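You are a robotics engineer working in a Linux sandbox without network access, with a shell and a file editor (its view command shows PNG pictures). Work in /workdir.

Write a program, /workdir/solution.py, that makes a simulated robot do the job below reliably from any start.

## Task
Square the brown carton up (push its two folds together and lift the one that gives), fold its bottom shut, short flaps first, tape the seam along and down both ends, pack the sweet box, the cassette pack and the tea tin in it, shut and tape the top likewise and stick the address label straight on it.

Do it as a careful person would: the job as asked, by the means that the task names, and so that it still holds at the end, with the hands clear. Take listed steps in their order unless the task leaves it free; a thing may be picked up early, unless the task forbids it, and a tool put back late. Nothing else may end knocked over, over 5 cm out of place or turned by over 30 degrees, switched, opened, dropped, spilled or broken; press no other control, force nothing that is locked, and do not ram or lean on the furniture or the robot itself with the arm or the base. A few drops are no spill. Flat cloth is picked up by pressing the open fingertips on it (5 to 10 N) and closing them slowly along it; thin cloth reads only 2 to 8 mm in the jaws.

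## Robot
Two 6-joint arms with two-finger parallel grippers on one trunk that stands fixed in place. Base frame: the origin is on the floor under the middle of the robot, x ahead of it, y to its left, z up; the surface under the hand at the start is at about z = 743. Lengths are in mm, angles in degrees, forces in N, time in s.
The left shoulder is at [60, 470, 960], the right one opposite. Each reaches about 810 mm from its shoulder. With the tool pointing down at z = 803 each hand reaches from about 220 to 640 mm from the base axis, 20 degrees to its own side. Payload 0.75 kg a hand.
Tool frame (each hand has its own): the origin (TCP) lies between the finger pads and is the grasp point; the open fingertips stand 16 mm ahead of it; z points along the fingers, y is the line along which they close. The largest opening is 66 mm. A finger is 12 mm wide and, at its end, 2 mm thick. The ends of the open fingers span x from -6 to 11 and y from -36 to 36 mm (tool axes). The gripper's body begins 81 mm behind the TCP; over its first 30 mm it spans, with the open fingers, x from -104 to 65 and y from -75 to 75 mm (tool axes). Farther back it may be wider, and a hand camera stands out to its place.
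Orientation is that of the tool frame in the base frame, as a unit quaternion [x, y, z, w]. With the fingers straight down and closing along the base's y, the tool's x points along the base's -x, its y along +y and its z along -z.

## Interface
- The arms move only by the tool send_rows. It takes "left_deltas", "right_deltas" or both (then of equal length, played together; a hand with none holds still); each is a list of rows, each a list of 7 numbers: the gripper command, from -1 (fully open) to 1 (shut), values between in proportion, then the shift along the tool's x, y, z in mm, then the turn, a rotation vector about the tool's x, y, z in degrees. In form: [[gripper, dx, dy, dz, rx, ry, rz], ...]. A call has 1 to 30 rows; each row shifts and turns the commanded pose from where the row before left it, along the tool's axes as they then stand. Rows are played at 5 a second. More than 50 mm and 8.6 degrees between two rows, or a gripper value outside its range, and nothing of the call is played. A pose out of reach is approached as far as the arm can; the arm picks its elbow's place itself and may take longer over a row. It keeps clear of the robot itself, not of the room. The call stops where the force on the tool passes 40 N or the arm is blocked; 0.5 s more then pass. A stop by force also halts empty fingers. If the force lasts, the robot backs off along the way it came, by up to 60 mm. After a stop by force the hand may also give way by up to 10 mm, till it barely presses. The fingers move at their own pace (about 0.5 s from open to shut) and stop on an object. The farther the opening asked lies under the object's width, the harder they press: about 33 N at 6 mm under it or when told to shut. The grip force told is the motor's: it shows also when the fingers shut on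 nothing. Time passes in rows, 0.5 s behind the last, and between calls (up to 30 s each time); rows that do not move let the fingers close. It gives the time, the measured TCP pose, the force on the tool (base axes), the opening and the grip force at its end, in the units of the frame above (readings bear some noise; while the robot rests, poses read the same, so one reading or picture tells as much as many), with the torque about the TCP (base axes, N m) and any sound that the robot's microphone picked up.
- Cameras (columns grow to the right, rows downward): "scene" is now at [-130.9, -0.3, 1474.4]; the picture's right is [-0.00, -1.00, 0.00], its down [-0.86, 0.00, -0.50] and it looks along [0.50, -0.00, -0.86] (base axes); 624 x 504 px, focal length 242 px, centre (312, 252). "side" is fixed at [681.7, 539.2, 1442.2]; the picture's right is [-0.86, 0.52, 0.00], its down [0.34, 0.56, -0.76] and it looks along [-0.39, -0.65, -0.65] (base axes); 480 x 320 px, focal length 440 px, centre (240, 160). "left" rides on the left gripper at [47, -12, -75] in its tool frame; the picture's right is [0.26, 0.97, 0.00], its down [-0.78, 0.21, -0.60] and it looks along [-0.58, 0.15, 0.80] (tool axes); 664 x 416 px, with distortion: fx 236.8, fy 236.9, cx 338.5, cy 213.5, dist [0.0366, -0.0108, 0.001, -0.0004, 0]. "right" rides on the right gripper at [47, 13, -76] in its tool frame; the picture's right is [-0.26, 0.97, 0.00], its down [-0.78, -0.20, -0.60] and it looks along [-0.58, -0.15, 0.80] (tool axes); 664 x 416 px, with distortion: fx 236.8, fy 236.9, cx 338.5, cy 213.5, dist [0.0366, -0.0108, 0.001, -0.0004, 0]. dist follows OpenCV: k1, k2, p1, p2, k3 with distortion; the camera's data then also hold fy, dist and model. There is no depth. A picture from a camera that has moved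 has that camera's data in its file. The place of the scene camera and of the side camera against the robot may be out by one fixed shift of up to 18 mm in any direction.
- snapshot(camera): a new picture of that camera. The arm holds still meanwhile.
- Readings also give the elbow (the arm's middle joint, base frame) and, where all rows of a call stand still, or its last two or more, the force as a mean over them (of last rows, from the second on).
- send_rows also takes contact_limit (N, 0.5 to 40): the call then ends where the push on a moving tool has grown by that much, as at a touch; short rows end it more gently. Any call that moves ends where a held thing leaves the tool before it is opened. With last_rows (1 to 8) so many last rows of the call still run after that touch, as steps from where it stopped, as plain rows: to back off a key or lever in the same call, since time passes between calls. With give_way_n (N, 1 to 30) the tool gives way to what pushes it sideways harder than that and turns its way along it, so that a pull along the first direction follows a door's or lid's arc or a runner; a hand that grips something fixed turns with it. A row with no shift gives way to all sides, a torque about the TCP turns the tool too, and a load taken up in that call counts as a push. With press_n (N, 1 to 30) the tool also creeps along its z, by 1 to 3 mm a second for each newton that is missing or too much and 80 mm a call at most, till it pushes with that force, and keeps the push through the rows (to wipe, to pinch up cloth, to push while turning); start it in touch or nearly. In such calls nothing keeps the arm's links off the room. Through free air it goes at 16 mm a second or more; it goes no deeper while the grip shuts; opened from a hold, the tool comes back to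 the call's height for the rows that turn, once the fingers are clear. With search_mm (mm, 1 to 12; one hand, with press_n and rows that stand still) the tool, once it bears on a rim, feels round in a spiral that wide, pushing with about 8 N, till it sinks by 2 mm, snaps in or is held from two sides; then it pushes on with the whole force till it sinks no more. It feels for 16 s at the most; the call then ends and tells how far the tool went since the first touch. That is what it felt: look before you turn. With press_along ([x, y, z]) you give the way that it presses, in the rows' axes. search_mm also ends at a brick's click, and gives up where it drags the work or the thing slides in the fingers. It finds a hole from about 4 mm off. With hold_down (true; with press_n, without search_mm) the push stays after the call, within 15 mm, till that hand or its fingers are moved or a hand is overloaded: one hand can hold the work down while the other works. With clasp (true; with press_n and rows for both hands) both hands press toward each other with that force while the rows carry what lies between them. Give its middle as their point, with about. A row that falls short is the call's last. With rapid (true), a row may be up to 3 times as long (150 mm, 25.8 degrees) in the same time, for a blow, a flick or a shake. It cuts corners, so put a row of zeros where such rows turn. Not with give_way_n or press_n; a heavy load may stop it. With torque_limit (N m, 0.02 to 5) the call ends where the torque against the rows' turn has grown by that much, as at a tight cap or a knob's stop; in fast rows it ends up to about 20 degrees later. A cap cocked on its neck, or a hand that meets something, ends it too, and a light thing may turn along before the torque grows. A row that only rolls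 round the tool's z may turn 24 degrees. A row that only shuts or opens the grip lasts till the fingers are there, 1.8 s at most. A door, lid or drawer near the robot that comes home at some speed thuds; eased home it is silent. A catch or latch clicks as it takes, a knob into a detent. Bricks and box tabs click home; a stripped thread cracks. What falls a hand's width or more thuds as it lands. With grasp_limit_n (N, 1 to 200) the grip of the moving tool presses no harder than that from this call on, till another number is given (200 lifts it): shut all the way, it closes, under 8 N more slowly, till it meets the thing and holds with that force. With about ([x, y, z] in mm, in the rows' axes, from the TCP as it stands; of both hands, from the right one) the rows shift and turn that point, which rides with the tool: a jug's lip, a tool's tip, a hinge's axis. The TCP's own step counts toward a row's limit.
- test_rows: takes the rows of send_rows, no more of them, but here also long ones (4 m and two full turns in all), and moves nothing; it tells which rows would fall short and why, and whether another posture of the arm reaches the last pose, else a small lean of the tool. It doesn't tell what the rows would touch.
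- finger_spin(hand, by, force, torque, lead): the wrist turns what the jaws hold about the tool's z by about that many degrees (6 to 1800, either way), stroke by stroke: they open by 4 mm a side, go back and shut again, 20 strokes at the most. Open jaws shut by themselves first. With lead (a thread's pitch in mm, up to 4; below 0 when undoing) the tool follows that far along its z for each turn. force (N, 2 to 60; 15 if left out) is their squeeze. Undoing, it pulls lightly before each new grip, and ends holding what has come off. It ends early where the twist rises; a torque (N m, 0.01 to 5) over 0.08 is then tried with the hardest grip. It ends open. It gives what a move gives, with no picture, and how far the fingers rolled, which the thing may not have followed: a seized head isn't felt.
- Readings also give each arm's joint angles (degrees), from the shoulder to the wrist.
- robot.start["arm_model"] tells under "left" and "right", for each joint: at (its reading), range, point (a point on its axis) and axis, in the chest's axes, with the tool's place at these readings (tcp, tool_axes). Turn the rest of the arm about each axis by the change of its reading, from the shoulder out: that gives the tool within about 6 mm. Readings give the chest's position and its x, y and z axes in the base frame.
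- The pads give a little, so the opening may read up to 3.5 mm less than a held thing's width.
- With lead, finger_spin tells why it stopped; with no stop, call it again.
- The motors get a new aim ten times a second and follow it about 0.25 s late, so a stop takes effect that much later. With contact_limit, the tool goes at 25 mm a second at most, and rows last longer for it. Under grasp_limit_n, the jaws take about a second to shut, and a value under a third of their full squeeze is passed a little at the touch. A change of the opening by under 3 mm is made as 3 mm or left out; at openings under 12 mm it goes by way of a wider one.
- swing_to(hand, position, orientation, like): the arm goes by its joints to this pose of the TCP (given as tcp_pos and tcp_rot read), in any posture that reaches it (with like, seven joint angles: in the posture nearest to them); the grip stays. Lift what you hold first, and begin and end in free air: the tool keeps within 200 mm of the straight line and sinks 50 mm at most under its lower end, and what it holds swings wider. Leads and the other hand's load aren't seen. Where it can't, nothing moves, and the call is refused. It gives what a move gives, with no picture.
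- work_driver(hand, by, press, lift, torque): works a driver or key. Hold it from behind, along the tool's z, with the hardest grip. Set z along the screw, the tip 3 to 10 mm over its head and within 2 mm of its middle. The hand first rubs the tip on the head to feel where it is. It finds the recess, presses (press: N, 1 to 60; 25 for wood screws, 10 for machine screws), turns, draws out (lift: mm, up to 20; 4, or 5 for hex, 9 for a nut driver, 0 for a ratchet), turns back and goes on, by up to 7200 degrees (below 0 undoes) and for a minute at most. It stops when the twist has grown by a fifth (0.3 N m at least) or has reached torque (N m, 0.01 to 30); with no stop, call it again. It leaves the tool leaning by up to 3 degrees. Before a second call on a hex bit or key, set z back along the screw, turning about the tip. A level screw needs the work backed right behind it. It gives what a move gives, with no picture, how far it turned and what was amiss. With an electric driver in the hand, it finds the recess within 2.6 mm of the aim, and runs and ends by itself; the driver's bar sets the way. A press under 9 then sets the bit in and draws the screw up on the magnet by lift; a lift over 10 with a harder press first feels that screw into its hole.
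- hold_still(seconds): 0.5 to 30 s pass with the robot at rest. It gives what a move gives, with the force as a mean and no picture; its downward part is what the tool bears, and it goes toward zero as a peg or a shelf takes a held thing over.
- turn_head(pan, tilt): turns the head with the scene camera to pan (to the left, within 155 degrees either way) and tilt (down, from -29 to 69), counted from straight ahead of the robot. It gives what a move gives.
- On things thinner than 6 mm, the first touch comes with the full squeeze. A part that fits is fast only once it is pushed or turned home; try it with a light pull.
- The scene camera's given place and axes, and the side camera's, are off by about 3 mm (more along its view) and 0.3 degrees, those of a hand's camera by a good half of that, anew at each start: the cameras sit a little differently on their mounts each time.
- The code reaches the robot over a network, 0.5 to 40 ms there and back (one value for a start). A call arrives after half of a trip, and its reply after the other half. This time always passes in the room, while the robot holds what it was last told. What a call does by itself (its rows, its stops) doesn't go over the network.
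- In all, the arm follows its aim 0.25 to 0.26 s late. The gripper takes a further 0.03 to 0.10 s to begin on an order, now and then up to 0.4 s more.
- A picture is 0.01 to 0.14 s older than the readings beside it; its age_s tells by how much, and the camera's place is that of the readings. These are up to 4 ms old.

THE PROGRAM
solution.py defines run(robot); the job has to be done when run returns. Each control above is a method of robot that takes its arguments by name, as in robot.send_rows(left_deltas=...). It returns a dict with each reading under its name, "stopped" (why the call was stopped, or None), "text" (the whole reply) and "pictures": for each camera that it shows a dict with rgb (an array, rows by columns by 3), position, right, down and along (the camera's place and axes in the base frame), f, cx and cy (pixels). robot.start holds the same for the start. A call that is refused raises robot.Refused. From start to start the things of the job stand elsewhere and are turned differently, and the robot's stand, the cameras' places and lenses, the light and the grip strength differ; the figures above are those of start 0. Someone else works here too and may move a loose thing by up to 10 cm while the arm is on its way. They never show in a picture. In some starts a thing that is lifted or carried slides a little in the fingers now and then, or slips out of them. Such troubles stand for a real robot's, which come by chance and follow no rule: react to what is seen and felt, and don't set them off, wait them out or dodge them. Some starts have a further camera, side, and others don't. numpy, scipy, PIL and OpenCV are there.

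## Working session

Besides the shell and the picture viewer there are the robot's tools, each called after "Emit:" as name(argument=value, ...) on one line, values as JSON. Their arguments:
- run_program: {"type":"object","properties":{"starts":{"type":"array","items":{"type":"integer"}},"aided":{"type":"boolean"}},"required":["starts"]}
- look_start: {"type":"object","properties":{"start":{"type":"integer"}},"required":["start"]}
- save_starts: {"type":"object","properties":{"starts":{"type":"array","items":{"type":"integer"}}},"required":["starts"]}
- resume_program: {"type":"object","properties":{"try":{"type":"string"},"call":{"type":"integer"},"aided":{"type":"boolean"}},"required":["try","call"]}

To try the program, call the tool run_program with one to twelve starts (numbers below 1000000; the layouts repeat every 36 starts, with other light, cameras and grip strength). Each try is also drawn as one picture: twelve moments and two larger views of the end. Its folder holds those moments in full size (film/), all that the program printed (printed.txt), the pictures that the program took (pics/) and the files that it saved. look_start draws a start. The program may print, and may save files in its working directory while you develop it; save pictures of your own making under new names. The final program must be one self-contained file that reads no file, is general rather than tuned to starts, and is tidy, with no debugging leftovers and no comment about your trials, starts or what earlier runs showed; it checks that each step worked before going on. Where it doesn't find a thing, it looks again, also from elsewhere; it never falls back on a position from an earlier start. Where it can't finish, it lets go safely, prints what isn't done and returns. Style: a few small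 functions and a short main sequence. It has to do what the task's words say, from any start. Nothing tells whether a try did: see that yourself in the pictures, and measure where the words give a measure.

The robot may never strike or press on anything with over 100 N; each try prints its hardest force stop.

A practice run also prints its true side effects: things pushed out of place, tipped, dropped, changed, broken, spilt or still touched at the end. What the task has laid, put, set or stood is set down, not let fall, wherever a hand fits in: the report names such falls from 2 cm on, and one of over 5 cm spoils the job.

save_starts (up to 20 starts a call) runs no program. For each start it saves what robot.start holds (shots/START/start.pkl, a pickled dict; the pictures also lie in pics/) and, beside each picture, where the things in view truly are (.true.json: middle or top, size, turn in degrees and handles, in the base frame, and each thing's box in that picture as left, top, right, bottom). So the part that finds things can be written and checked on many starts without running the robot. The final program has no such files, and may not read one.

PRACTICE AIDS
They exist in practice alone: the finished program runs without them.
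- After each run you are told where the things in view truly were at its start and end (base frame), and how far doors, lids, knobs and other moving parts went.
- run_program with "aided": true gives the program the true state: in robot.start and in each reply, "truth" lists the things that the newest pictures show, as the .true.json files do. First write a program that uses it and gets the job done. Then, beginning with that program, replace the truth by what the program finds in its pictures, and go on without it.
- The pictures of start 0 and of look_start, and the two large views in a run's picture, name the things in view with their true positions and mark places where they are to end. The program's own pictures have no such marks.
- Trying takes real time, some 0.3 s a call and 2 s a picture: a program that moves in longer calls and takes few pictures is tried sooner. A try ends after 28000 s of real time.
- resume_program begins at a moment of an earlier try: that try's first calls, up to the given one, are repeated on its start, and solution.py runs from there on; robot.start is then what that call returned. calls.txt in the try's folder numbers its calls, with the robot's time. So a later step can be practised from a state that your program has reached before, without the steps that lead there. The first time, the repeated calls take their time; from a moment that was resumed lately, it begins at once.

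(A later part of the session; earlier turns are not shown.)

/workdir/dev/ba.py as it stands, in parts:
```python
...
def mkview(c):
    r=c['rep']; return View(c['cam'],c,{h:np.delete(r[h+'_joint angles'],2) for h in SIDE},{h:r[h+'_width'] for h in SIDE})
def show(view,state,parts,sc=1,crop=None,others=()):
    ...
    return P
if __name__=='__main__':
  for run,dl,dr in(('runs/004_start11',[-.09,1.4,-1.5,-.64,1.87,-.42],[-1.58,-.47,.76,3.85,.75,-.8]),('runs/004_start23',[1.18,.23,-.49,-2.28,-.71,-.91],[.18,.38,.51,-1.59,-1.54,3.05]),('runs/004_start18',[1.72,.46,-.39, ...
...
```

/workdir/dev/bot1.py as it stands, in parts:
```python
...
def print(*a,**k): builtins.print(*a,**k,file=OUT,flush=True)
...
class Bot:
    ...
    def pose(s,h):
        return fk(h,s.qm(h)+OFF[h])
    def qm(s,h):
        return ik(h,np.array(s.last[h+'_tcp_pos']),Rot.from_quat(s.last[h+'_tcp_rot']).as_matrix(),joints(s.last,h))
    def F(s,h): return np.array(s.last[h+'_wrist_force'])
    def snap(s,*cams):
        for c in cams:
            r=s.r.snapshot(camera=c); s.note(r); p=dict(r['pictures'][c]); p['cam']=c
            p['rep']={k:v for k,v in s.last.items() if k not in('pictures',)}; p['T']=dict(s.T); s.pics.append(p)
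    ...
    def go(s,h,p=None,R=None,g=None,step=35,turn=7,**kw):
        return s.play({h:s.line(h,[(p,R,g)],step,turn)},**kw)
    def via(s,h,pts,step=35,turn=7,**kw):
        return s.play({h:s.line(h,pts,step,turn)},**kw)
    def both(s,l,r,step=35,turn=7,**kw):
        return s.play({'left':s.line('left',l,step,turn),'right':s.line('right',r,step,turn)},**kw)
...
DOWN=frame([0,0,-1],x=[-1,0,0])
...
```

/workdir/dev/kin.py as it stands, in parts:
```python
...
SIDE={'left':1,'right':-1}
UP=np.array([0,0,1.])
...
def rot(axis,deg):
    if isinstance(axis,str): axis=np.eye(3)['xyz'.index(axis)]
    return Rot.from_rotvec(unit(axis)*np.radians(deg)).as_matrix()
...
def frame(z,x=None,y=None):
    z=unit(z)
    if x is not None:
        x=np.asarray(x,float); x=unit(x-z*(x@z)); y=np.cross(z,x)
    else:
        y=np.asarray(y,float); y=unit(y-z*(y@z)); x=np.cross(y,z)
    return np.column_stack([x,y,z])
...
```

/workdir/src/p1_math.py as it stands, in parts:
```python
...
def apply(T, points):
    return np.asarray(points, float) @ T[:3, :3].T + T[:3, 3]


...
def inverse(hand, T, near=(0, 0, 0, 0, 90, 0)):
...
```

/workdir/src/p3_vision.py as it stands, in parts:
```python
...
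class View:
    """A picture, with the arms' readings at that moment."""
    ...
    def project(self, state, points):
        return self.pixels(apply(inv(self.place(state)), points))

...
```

View /workdir/v/a.png

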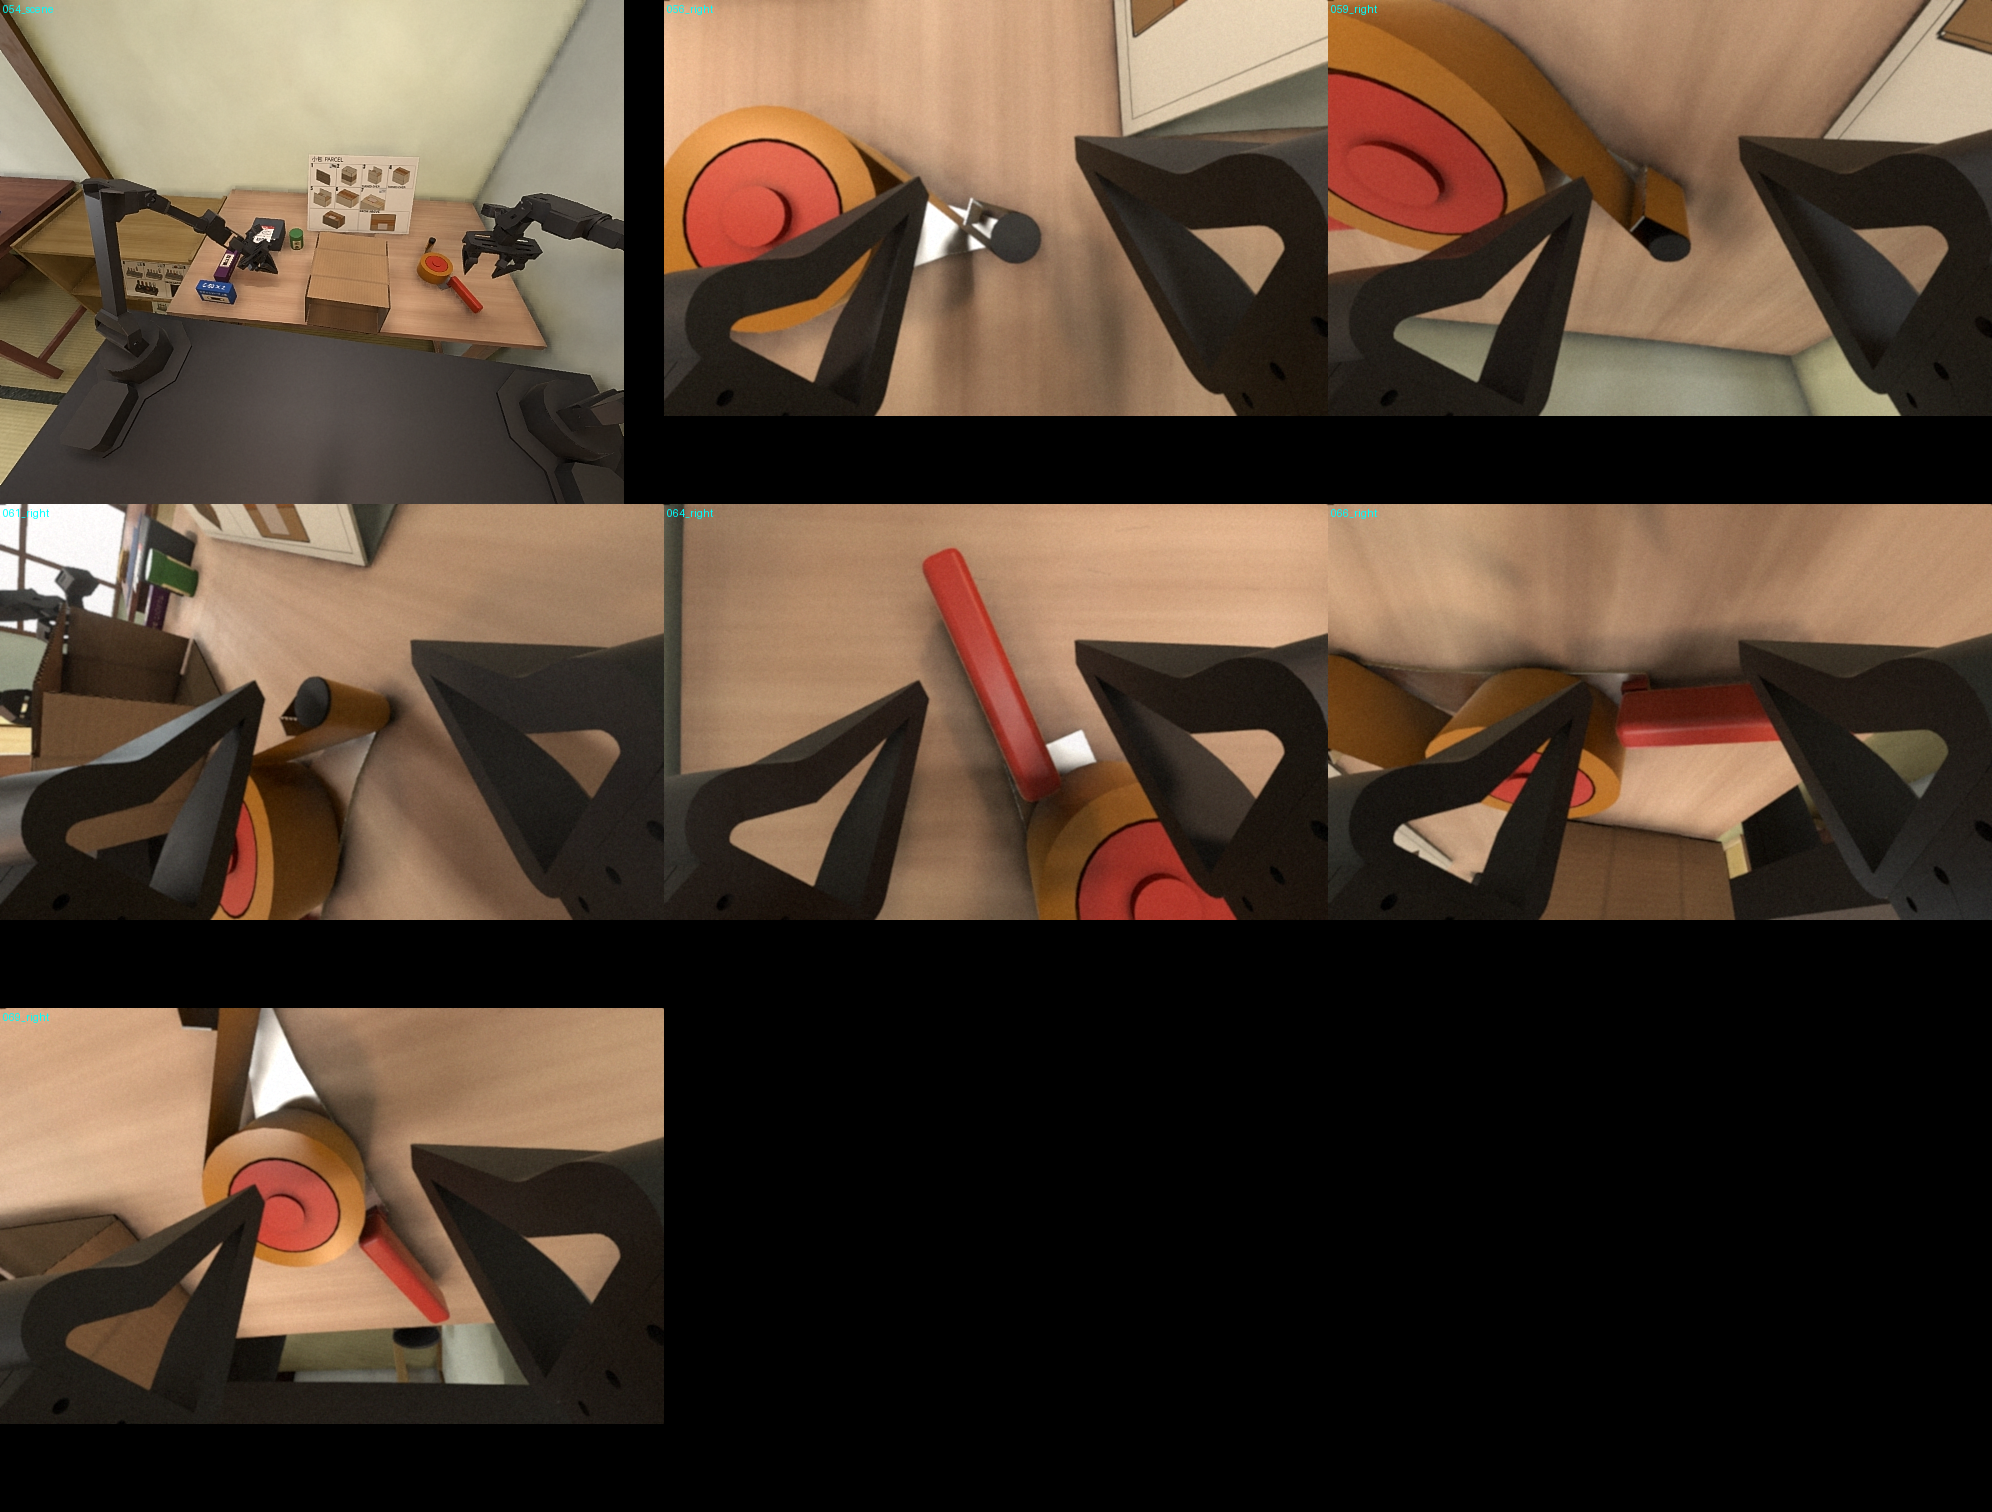

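```bash
cd /workdir && cat > dev/rect.py <<'E'
import glob,pickle,sys
for f in sorted(glob.glob('src/p[123]*.py')): exec(open(f).read())
OFF={'left':np.array([0,.16,-.35,-.92,1.54,-.23]),'right':np.array([-1.09,-.32,-.42,2.72,1.89,-.04])}
state=dict(OFF); state.update({c+' camera':np.zeros(6) for c in('left','right','scene')})
def mk(p):
    r=p['rep']; J={h:inverse(h,pose(r[h+'_tcp_pos'],Rotation.from_quat(r[h+'_tcp_rot']).as_matrix()),np.delete(r[h+'_joint angles'],2)) for h in SIDE}
    return View(p['cam'],p,J,{h:r[h+'_width'] for h in SIDE})
def rect(v,T,x0,x1,y0,y1,z,s,grid=10):
    xs,ys=np.meshgrid(np.arange(x0,x1,1/s),np.arange(y1,y0,-1/s)); P=apply(T,np.stack([xs,ys,xs*0+z],-1))
    im=cv2.remap(v.rgb,v.project(state,P).astype(np.float32),None,cv2.INTER_CUBIC)[...,::-1].copy()
    for x in range(x0,x1,grid):
        for y in range(y1,y0,-grid): cv2.circle(im,(int((x-x0)*s),int((y1-y)*s)),1,(255,255,0),-1)
    for x in range(x0,x1,2*grid): cv2.putText(im,str(x),(int((x-x0)*s),12),0,.4,(255,255,255))
    for y in range(y1,y0,-2*grid): cv2.putText(im,str(y),(0,int((y1-y)*s)),0,.4,(255,255,255))
    return im
if __name__=='__main__':
    P=pickle.load(open('runs/023_start11/log.pkl','rb'))['pics']; T=pose([490,-345,743],rot(UP*27))
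    a=rect(mk(P[1]),T,90,170,-80,0,53,7); b=rect(mk(P[2]),T,90,170,-80,0,53,7); c=rect(mk(P[4]),T,-160,0,-100,60,43,3.5)
    cv2.imwrite('v/a.png',np.hstack([a,b,c]))
E
python3 dev/rect.py
```

```text
(no output)
```

View /workdir/v/a.png

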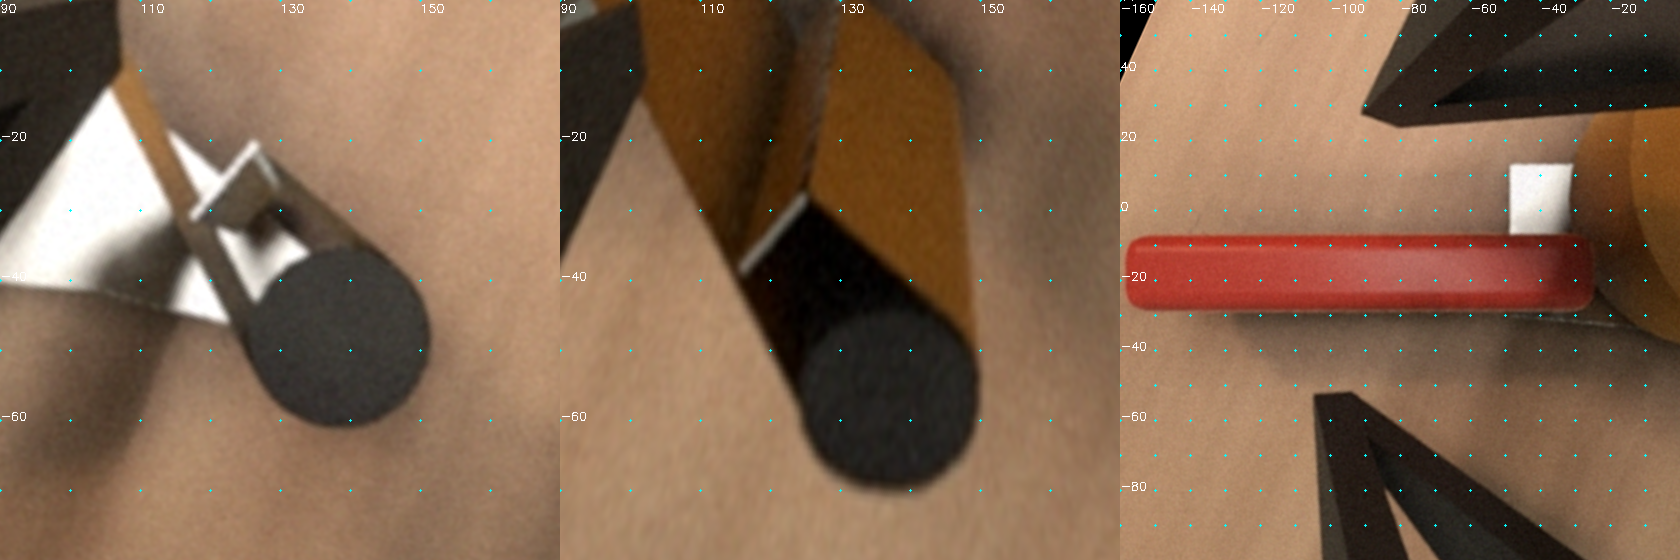

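```bash
cd /workdir
cat > dev/e_1.py <<'E'
def gs(b,tag=''):
    t=b.T['red tape gun']; p,R=b.pose('right'); print('  gun',tag,R.T@(t['centre']-p),R.T@(np.array(t['handles'][0])-p),t.get('yaw'),t.get('tilt'),'F',b.F('right').round(),b.last['right_width'],b.last.get('sounds') or b.last.get('sound') or '')
def main(b):
    b.quiet=True
    b.both([([300,380,980],DOWN)],[([330,-330,980],DOWN)])
    b.snap('scene'); T=b.T; print(T['red tape gun'])
    c=np.array([490,-345,743.]); G=rot('z',27); g=lambda *a:c+G@a
    H=frame([1,0,-1],x=[-1,0,-1]); grip=np.array([-62,-17.5,27]); roller=np.array([141,-51,29])
    H=frame([1,0,-1],x=[1,0,1]) if (DOWN[:,0]@[1,0,0])>0 else H
    p=g(*grip); R=G@H
    b.via('right',[(p+UP*130,R),(p-R[:,2]*60,)],learn=True); b.go('right',p+R[:,2]*3,step=10); b.go('right',g=1); gs(b,'gripped'); b.snap('right')
    b.go('right',p+UP*150); gs(b,'lifted'); b.snap('right')
    def at(x,zz,beta):
        Q=rot('y',-beta)@frame([0,-1,0],x=[0,0,-1]); return np.array([x,-260,743+12.5+zz])+Q@(grip-roller)+Q@H[:,2]*3,Q@H
    b.go('right',*at(520,120,20),learn=True); gs(b,'down'); b.go('right',*at(520,25,20),learn=True); gs(b); b.snap('right','scene')
    b.quiet=False
    b.go('right',*at(520,0,20),step=5); b.push['right']=-UP*8; b.go('right',*at(520,0,20)); gs(b,'pressed')
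    for x in(500,460,420): b.go('right',*at(x,0,20),step=10); gs(b)
    b.snap('right','scene'); b.push['right']=UP*0
    b.go('right',*at(400,40,20),step=10); gs(b); b.snap('right','side')
    for be in(0,-20,-40,-60):
        b.go('right',*at(400,40,be)); gs(b); print(b.last['text'][-200:] if be==-60 else '')
    b.snap('right','side','scene')
E
./mk dev/e_1.py
```

```text
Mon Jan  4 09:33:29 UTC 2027
```

Emit:
resume_program(try="022_start11", call=40, aided=true)

```text
start 11: the program ran to its end; ended at 90 s after 29 calls; force stops 0; side effects: pc gun is still touched; picture: runs/024_start11/film.png
truly, at the start (base frame, mm): brown carton middle [380.0, 9.0, 745.0], turned -91.0 degrees; sweet box middle [442.0, 231.0, 761.0], turned -141.0 degrees; brown carton inside top [333.0, 9.0, 821.0], turned -91.0 degrees; cassette pack middle [306.0, 297.0, 778.0], turned -71.0 degrees; tea tin middle [585.0, 190.0, 778.0], turned 13.0 degrees; address label middle [552.0, 307.0, 818.0], turned -89.0 degrees; brown carton front bottom flap middle [289.0, 10.0, 745.0], turned to 0.0 degrees (shut 90.0, open 0.0); label feeder middle [590.0, 308.0, 780.0], turned -89.0 degrees; brown carton left bottom flap middle [293.0, 45.0, 751.0], turned to 0.0 degrees (shut 90.0, open 0.0); brown carton back bottom flap middle [287.0, -140.0, 754.0], turned to 0.0 degrees (shut 90.0, open 0.0); brown carton left wall middle [381.0, 44.0, 751.0], turned to 2.0 degrees (shut 90.0, open 0.0); brown carton back wall middle [378.0, -141.0, 754.0], turned to 178.0 degrees (shut 90.0, open 0.0); brown carton left top flap middle [468.0, 43.0, 751.0], turned to 0.0 degrees (shut 90.0, open 0.0); brown carton front top flap middle [472.0, 8.0, 745.0], turned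 to 0.0 degrees (shut 90.0, open 0.0); brown carton back top flap middle [470.0, -142.0, 754.0], turned to 0.0 degrees (shut 90.0, open 0.0)
truly, at the end (base frame, mm): brown carton middle [380.0, -13.0, 745.0], turned -91.0 degrees; sweet box middle [440.0, 418.0, 761.0], turned -180.0 degrees; cassette pack middle [304.0, 401.0, 778.0], turned -90.0 degrees; tea tin middle [585.0, 190.0, 778.0], turned 13.0 degrees; address label middle [552.0, 307.0, 818.0], turned -89.0 degrees; red tape gun middle [524.0, -248.0, 857.0], turned 172.0 degrees; brown carton right top flap middle [466.0, -127.0, 821.0], turned to -0.0 degrees (shut 90.0, open 0.0); brown carton right wall middle [379.0, -126.0, 822.0], turned to 88.9 degrees (shut 90.0, open 0.0); brown carton back top flap middle [471.0, -17.0, 898.0], turned to 0.0 degrees (shut 90.0, open 0.0); brown carton back wall middle [380.0, -16.0, 898.0], turned to 91.1 degrees (shut 90.0, open 0.0); brown carton front top flap middle [471.0, -14.0, 745.0], turned to 0.1 degrees (shut 90.0, open 0.0); brown carton right bottom flap middle [291.0, -125.0, 821.0], turned to -0.0 degrees (shut 90.0, open 0.0); brown carton leaflet middle [788.0, -38.0, 876.0], turned -85.0 degrees; brown carton left bottom flap middle [294.0, 98.0, 822.0], turned to -0.0 degrees (shut 90.0, open 0.0); brown carton left wall middle [381.0, 97.0, 822.0], turned to 88.9 degrees (shut 90.0, open 0.0); brown carton back bottom flap middle [289.0, -15.0, 898.0], turned to 0.0 degrees (shut 90.0, open 0.0)
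truly, parts that move: brown carton front bottom flap turns from 90 (shut) to 0 (open) degrees: 0 at the start, 0 to 0.1 on the way, 0.1 at the end; brown carton left bottom flap turns from 90 (shut) to 0 (open) degrees: 0 at the start, 0 to 0 on the way, -0 at the end; brown carton back bottom flap turns from 90 (shut) to 0 (open) degrees: 0 at the start, 0 to 0 on the way, 0 at the end; brown carton left wall turns from 90 (shut) to 0 (open) degrees: 2 at the start, 2 to 89 on the way, 88.9 at the end; brown carton back wall turns from 90 (shut) to 0 (open) degrees: 178 at the start, 91 to 178 on the way, 91.1 at the end; brown carton left top flap turns from 90 (shut) to 0 (open) degrees: 0 at the start, 0 to 0 on the way, -0 at the end; brown carton front top flap turns from 90 (shut) to 0 (open) degrees: 0 at the start, 0 to 0.1 on the way, 0.1 at the end; brown carton back top flap turns from 90 (shut) to 0 (open) degrees: 0 at the start, 0 to 0 on the way, 0 at the end
```

```bash
cd /workdir; ./last 3 .9 3 16
```

```text
runs/024_start11
{name: red tape gun, centre: [490.0, -345.0, 772.0], size: [307.0, 125.0, 58.0], yaw: 27.0, tilt: 0, foot_top_z: [743.0, 801.0], handles: [[415.0, -403.0, 772.0]]}
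 gun gripped [-50.6 18.3 46.4] [ 14.9 -1.1 -20.1] 28.0 0 F [-4. -1. 5.] 21.8 
 gun lifted [-47.9 15.6 53.4] [ 11. -2.5 -20. ] 28.0 6 F [ 1. 1. -7.] 21.8 
 gun down [-53.2 19.3 51.5] [ 5.9 3.4 -22.1] 27.0 99 F [-6. -2. -6.] 21.8 
 gun [-51.9 18.5 51.5] [ 6. 2.9 -21.5] 21.0 97 F [ 1. 0. -1.] 21.8 
r 78.7 [ 484. -253. 967.] e [ 1.1 2.9 11.5] F [ 0. -1. 6.] w 21.8 
r 79.4 [ 484. -252. 967.] e [ 1.1 3.6 10.9] F [-1. -1. 16.] w 21.8 
 gun pressed [-51. 17.9 51.2] [ 7. 1.7 -21.7] 20.0 97 F [-1. -1. 16.] 21.8 
r 80.4 [ 464. -254. 965.] e [1.6 2.2 9.7] F [5. 1. 9.] w 21.8 
 gun [-51.4 19.5 50.9] [ 6.4 2.2 -22.2] 18.0 96 F [5. 1. 9.] 21.8 
r 81.7 [ 425. -255. 964.] e [2.1 0.9 8.6] F [6. 1. 8.] w 21.8 
 gun [-51.2 19.9 51.2] [ 6.8 1.9 -22.3] 17.0 95 F [6. 1. 8.] 21.8 
r 83.1 [ 384. -255. 963.] e [1.4 0.7 7.6] F [6. 1. 7.] w 22.0 
 gun [-50.9 20.1 50.1] [ 7.6 2. -22.8] 16.0 95 F [6. 1. 7.] 22.0 
r 84.7 [ 362. -257. 997.] e [-0.7 -1.3 1. ] F [ 1. -1. -7.] w 21.8 
 gun [-52.1 19.4 49.5] [ 7.5 3.5 -22.7] 17.0 95 F [ 1. -1. -7.] 21.8 
r 86.4 [ 433. -255. 997.] e [-0.4 1.3 0.6] F [-4. -0. -6.] w 21.8 
 gun [-52.2 20.4 49.8] [ 8.2 5. -22.9] 96.0 95 F [-4. -0. -6.] 21.8 

r 87.5 [ 500. -253. 971.] e [-0.2 2.8 -1.3] F [-8. -0. -5.] w 21.8 
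 gun [-51.3 20.6 48.6] [ 8.1 4.9 -23.6] 165.0 95 F [-8. -0. -5.] 21.8 

r 88.8 [ 556. -248. 925.] e [ 1. 7.9 -3.3] F [-12. -1. -4.] w 21.8 
 gun [-50.9 21.6 47.7] [ 9.6 5.6 -23.6] 172.0 94 F [-12. -1. -4.] 21.8 

REACH right [ 590.7 -255.9 866.9]
r 89.5 [ 558. -246. 923.] e [-32.3 10. 55.6] F [-15. -2. -2.] w 21.8 
 gun [-55.6 21.3 51.2] [ 5.3 6.9 -20.7] 172.0 94 F [-15. -2. -2.] 21.8 
e tools z of: [40.0, -300.0]
chest position: [-0.0, 0.1, 960.0]
chest axes: [[1.0, 0.0, -0.0001], [0.0, 1.0, 0.0], [0.0001, 0.0, 1.0]]
head pan, tilt: [8.8, 47.2]
stops so far: 1, the hardest at 48 N
(1791, 1812)
```

View /workdir/v/a.png

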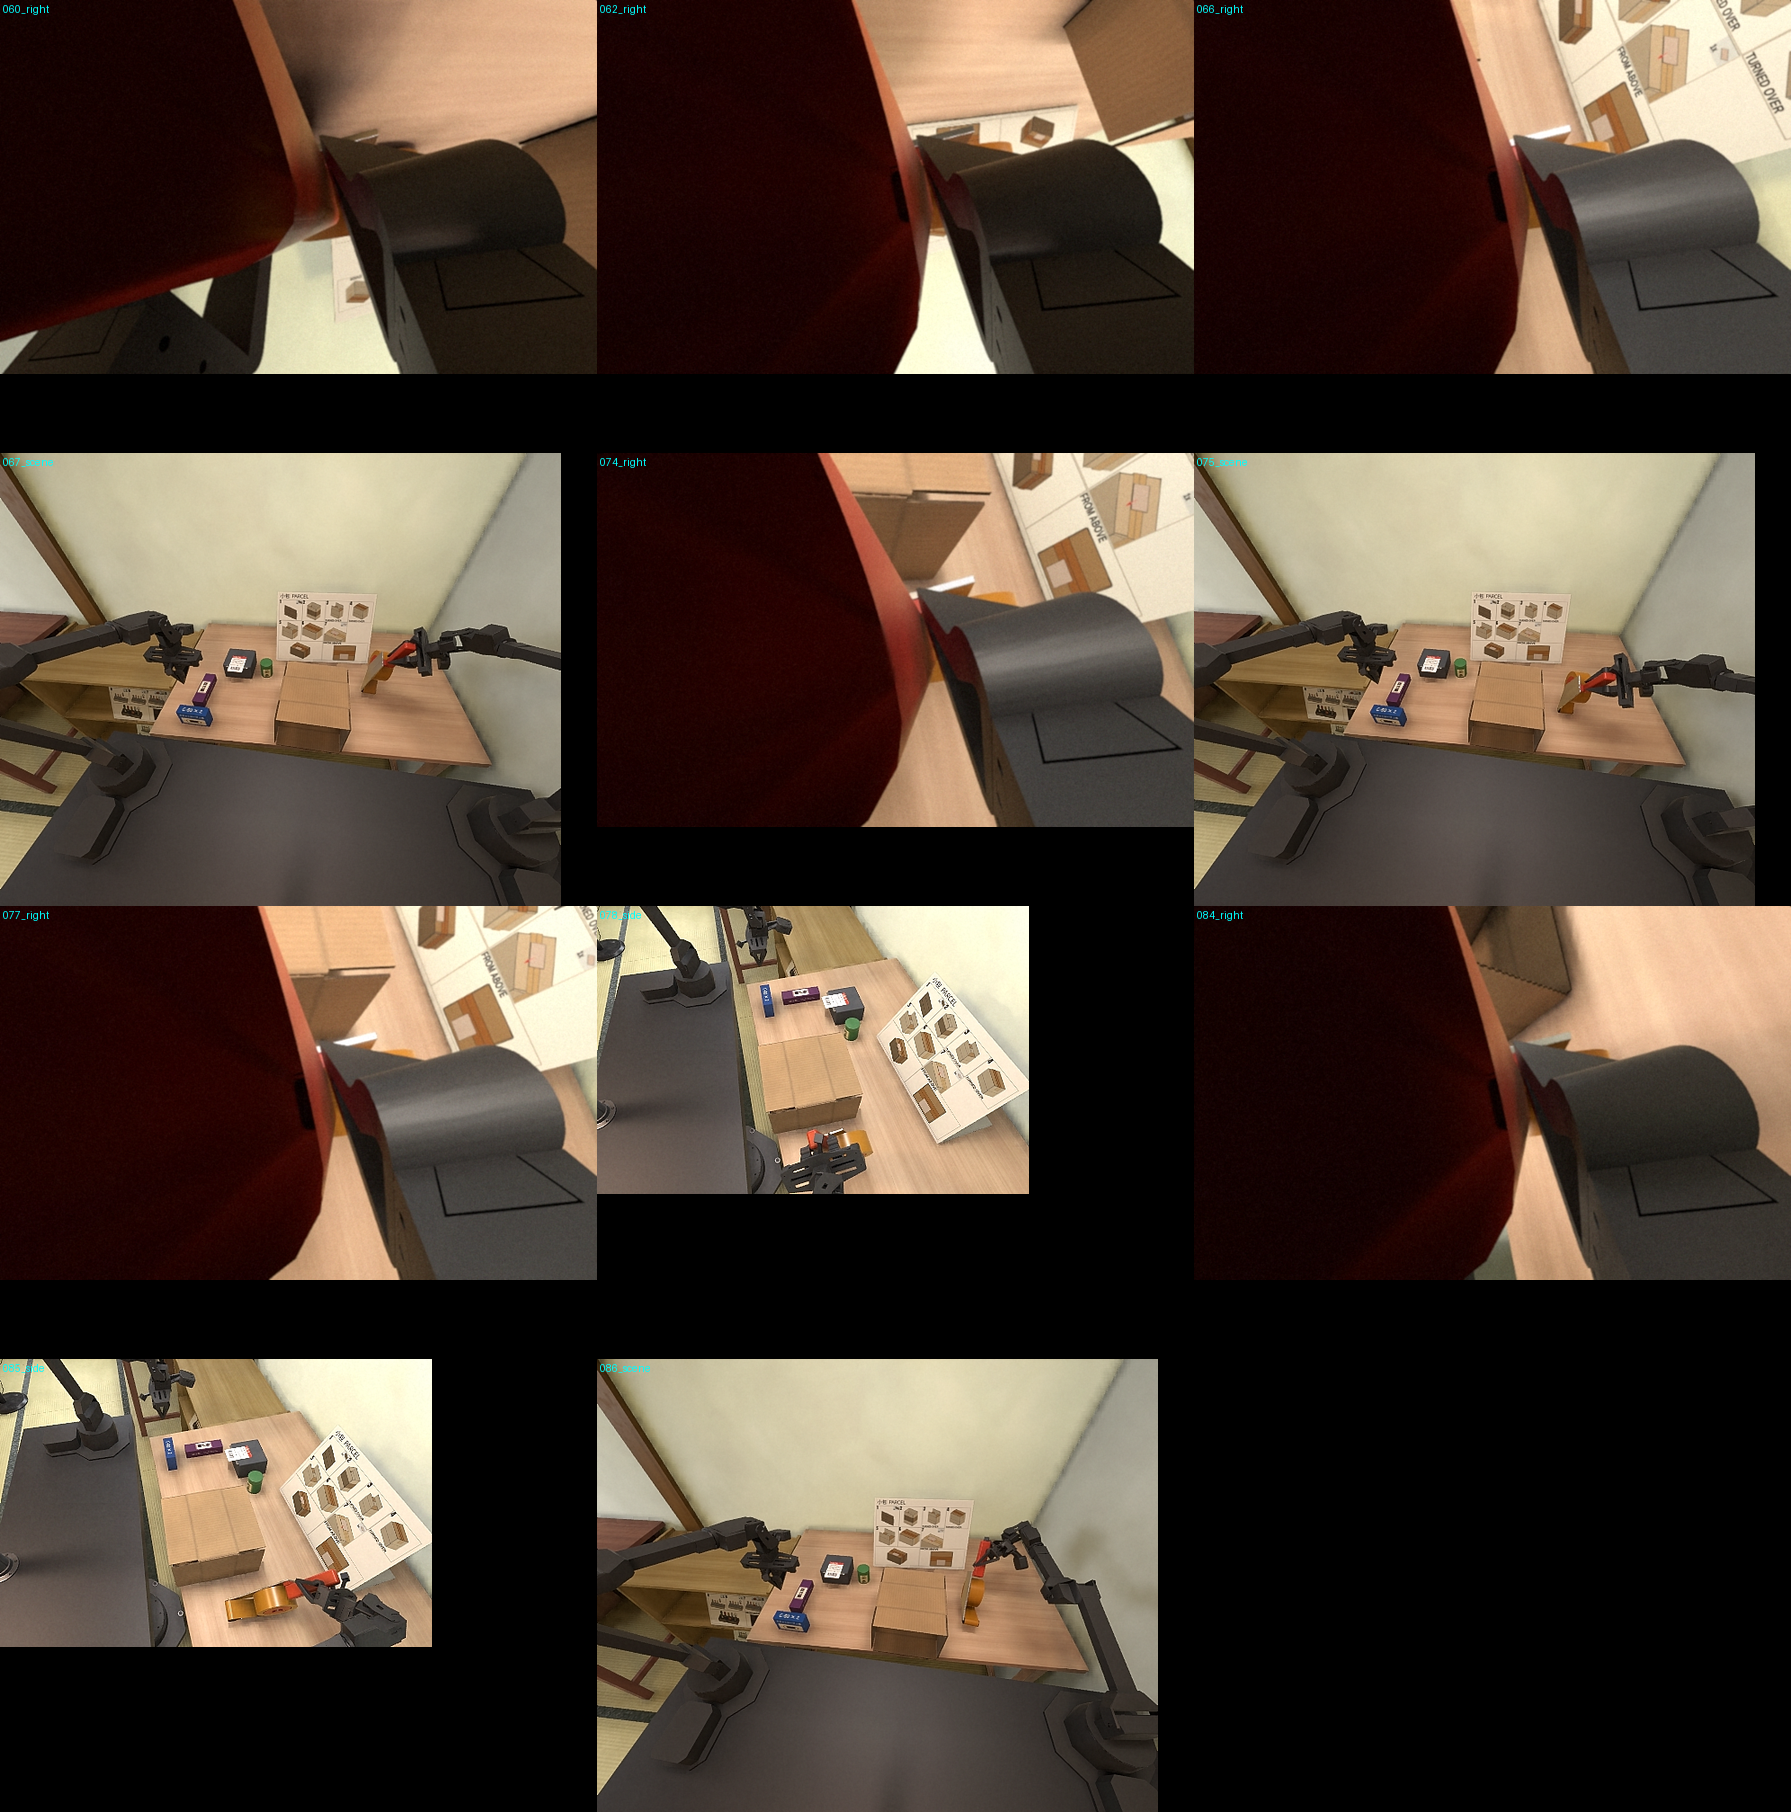

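```bash
cd /workdir && sed -n '44,52p' runs/024*/calls.txt | tr '\n' ';'; cat > dev/e_1.py <<'E'
def gs(b,tag=''):
    t=b.T['red tape gun']; p,R=b.pose('right'); print('  gun',tag,R.T@(t['centre']-p),t.get('tilt'),'e',p-b.cmd['right'][0],'F',b.F('right').round(),b.last['right_width'],[l for l in b.last['text'].split('\n') if 'sound' in l or 'heard' in l])
def main(b):
    b.quiet=True
    b.snap('scene'); T=b.T; print(b.r.start['text'][:900]); print(list(b.r.start))
    H=rot('y',-6)@frame([1,0,-1],x=[-1,0,-1]); grip=np.array([-72,-17.5,20]); roller=np.array([141,-51,29])
    def at(x,zz,beta):
        Q=rot('y',-beta)@frame([0,-1,0],x=[0,0,-1]); return np.array([x,-80,900+12.5+zz])+Q@(grip-roller),Q@H
    RL=frame([0,-1,-.8],x=[0,1,-1])
    b.both([([380,70,990],RL,-1),([380,70,935],)],[at(420,120,20),at(420,25,20)],learn=True); gs(b)
    b.go('left',[380,70,912],step=6); b.push['left']=-UP*12; b.go('left')
    b.go('right',*at(420,0,20),step=5); gs(b); b.push['right']=-UP*10; b.go('right',*at(420,0,20)); gs(b,'pressed'); b.snap('left')
    for x in(400,370,345): b.go('right',*at(x,0,20),step=10); gs(b)
    b.snap('left','side'); b.push['right']=UP*0
    b.go('right',*at(310,30,20),step=10); gs(b); b.snap('left','side')
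    for be in(0,-10,-20,-30,-40):
        b.go('right',*at(310,30,be)); gs(b,be)
    b.snap('left','side')
    b.go('right',*at(280,60,-30),step=10); gs(b)
    b.snap('left','side'); print([(k,v) for k,v in T.items() if 'tape' in k])
E
./mk dev/e_1.py
```

```text
44 68.8 s send_rows;45 69.9 s send_rows;46 69.9 s snapshot;47 71.6 s send_rows;48 71.6 s snapshot;49 75.8 s send_rows;50 77.1 s send_rows;51 77.1 s snapshot;52 77.1 s snapshot;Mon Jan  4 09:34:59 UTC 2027
```

Emit:
resume_program(try="024_start11", call=49, aided=true)

```text
start 11: the program ran to its end; ended at 97 s after 25 calls; force stops 0; side effects: pc gun is still touched; picture: runs/025_start11/film.png
truly, at the start (base frame, mm): brown carton middle [380.0, 9.0, 745.0], turned -91.0 degrees; sweet box middle [442.0, 231.0, 761.0], turned -141.0 degrees; brown carton inside top [333.0, 9.0, 821.0], turned -91.0 degrees; cassette pack middle [306.0, 297.0, 778.0], turned -71.0 degrees; tea tin middle [585.0, 190.0, 778.0], turned 13.0 degrees; address label middle [552.0, 307.0, 818.0], turned -89.0 degrees; brown carton front bottom flap middle [289.0, 10.0, 745.0], turned to 0.0 degrees (shut 90.0, open 0.0); label feeder middle [590.0, 308.0, 780.0], turned -89.0 degrees; brown carton left bottom flap middle [293.0, 45.0, 751.0], turned to 0.0 degrees (shut 90.0, open 0.0); brown carton back bottom flap middle [287.0, -140.0, 754.0], turned to 0.0 degrees (shut 90.0, open 0.0); brown carton left wall middle [381.0, 44.0, 751.0], turned to 2.0 degrees (shut 90.0, open 0.0); brown carton back wall middle [378.0, -141.0, 754.0], turned to 178.0 degrees (shut 90.0, open 0.0); brown carton left top flap middle [468.0, 43.0, 751.0], turned to 0.0 degrees (shut 90.0, open 0.0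); brown carton front top flap middle [472.0, 8.0, 745.0], turned to 0.0 degrees (shut 90.0, open 0.0); brown carton back top flap middle [470.0, -142.0, 754.0], turned to 0.0 degrees (shut 90.0, open 0.0)
truly, at the end (base frame, mm): brown carton middle [380.0, -13.0, 745.0], turned -91.0 degrees; sweet box middle [440.0, 418.0, 761.0], turned -180.0 degrees; cassette pack middle [304.0, 401.0, 778.0], turned -90.0 degrees; tea tin middle [585.0, 190.0, 778.0], turned 13.0 degrees; address label middle [552.0, 307.0, 818.0], turned -89.0 degrees; brown carton left wall middle [381.0, 59.0, 811.0], turned to 58.2 degrees (shut 90.0, open 0.0); red tape gun middle [401.0, -78.0, 1071.0], turned 179.0 degrees; brown carton left bottom flap middle [293.0, 60.0, 811.0], turned to 0.0 degrees (shut 90.0, open 0.0); brown carton left top flap middle [468.0, 58.0, 811.0], turned to 0.0 degrees (shut 90.0, open 0.0); brown carton back wall middle [379.0, -92.0, 876.0], turned to 121.8 degrees (shut 90.0, open 0.0); brown carton front bottom flap middle [289.0, -12.0, 745.0], turned to 0.1 degrees (shut 90.0, open 0.0); brown carton back bottom flap middle [288.0, -91.0, 876.0], turned to 0.0 degrees (shut 90.0, open 0.0); brown carton front top flap middle [471.0, -14.0, 745.0], turned to 0.1 degrees (shut 90.0, open 0.0); brown carton back top flap middle [470.0, -93.0, 876.0], turned to 0.0 degrees (shut 90.0, open 0.0); brown carton right bottom flap middle [291.0, -163.0, 809.0], turned to -0.0 degrees (shut 90.0, open 0.0); brown carton right top flap middle [466.0, -165.0, 809.0], turned to -0.0 degrees (shut 90.0, open 0.0)
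truly, parts that move: brown carton front bottom flap turns from 90 (shut) to 0 (open) degrees: 0 at the start, 0 to 0.1 on the way, 0.1 at the end; brown carton left bottom flap turns from 90 (shut) to 0 (open) degrees: 0 at the start, 0 to 0 on the way, 0 at the end; brown carton back bottom flap turns from 90 (shut) to 0 (open) degrees: 0 at the start, 0 to 0 on the way, 0 at the end; brown carton left wall turns from 90 (shut) to 0 (open) degrees: 2 at the start, 2 to 89 on the way, 58.2 at the end; brown carton back wall turns from 90 (shut) to 0 (open) degrees: 178 at the start, 91 to 178 on the way, 121.8 at the end; brown carton left top flap turns from 90 (shut) to 0 (open) degrees: 0 at the start, 0 to 0 on the way, 0 at the end; brown carton front top flap turns from 90 (shut) to 0 (open) degrees: 0 at the start, 0 to 0.1 on the way, 0.1 at the end; brown carton back top flap turns from 90 (shut) to 0 (open) degrees: 0 at the start, 0 to 0 on the way, 0 at the end
```

```bash
cd /workdir; ./last 3 .8 2 16
```

```text
runs/025_start11
t: 75.8
left_tcp_pos: [302.1, 377.9, 979.6]
left_tcp_rot: [-0.006, 1.0, -0.013, 0.011]
left_wrist_force: [0.9, -0.1, -3.7]
left_torque: [-0.07, -0.15, 0.04]
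left_width: 0.0
left_grip_force: 16.3
left_joint angles: [20.0, -17.7, 0.0, 124.1, 1.1, 72.0, 20.3]
left_elbow: [28.1, 482.0, 1263.9]
right_tcp_pos: [486.9, -257.5, 1065.1]
right_tcp_rot: [0.584, 0.7, 0.382, -0.15]
right_wrist_force: [-5.8, -0.5, -5.2]
right_torque: [-0.09, 0.18, 0.0]
right_width: 21.8
right_grip_force: 21.0
right_joint angles: [10.5, 6.1, 0.0, 94.4, 48.2, 61.5, 73.0]
right_elbow: [148.9, -453.1, 1252.0]
right joints allow a turn about the tools z of: [100.0, -240.0]
chest position: [0.1, 0.1, 960.0]
chest axes: [[1.0, 0.0, -0.0001], [0.0, 1.0, 0.0], [0.0001, 0.0, 1.0]]
head pan, tilt: [8.8, 47.2]
stops so far: 1, the hardest at 48 N
[stopped, text, t, left_tcp_pos, left_tcp_rot, left_wrist_force, left_torque, left_width, left_grip_force, left_joint angles, left_elbow, right_tcp_pos, right_tcp_rot, right_wrist_force, right_torque, right_width, right_grip_force, right_joint angles, right_elbow, "right joints allow a turn about the tools z of", chest position, chest axes, head pan, tilt, stops so far, truth, pictures, arm_model]
 gun [-52.1 21.1 49.9] 90 e [ 2.9 4.4 -7.7] F [6. 5. 0.] 21.8 []
 gun [-52.2 21.1 49.7] 90 e [-1.9 1.2 -1.2] F [ 5. 5. -2.] 21.8 []
 gun pressed [-51.5 20.1 50.2] 90 e [-3.5 -0.2 -7.6] F [ 1. 2. -2.] 21.8 []
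 gun [-51.8 20.8 50.2] 88 e [ 2. 1.1 -23.1] F [ 4. 5. -2.] 21.8 []
 gun [-51.9 20.5 49.8] 88 e [ 2.3 0.6 -23.4] F [ 4. 6. -1.] 21.8 []
 gun [-51.1 20.5 49.1] 88 e [ 1.3 -0.5 -22.6] F [ 4. 5. -1.] 21.8 []
 gun [-52.2 21.3 48.7] 91 e [-1.1 -2. -2.1] F [ 1. 1. -7.] 21.8 []
 gun 0 [-51.3 21.3 48.4] 91 e [-1.4 -1.1 3. ] F [-4. -4. -8.] 21.8 []
 gun -10 [-50.3 21.6 47.8] 91 e [ 0.3 -0.5 4.9] F [-5. -4. -9.] 21.8 []
 gun -20 [-50.5 21.9 47.8] 91 e [1.2 0.5 6.1] F [ -7. -5. -10.] 21.8 []
REACH right [ 445.5 -71. 1110.2]
 gun -30 [-51.6 21.1 48. ] 91 e [-4.7 0.3 8.6] F [-3. -1. -4.] 21.8 []
REACH right [ 472.6 -71. 1084.1]
 gun -40 [-55.3 22.3 50.3] 91 e [-21.1 -9. 4. ] F [-1. -1. -4.] 21.8 []
 gun [-50.5 22.3 47.1] 91 e [-2.3 2. 2.7] F [11. 7. 1.] 21.8 []
[(red tape gun, {name: red tape gun, centre: [401.0, -78.0, 1071.0], size: [307.0, 125.0, 58.0], yaw: 179.0, tilt: 91, foot_top_z: [906.0, 1236.0], handles: [[431.0, -79.0, 1162.0]]})]
(1593, 996)
```

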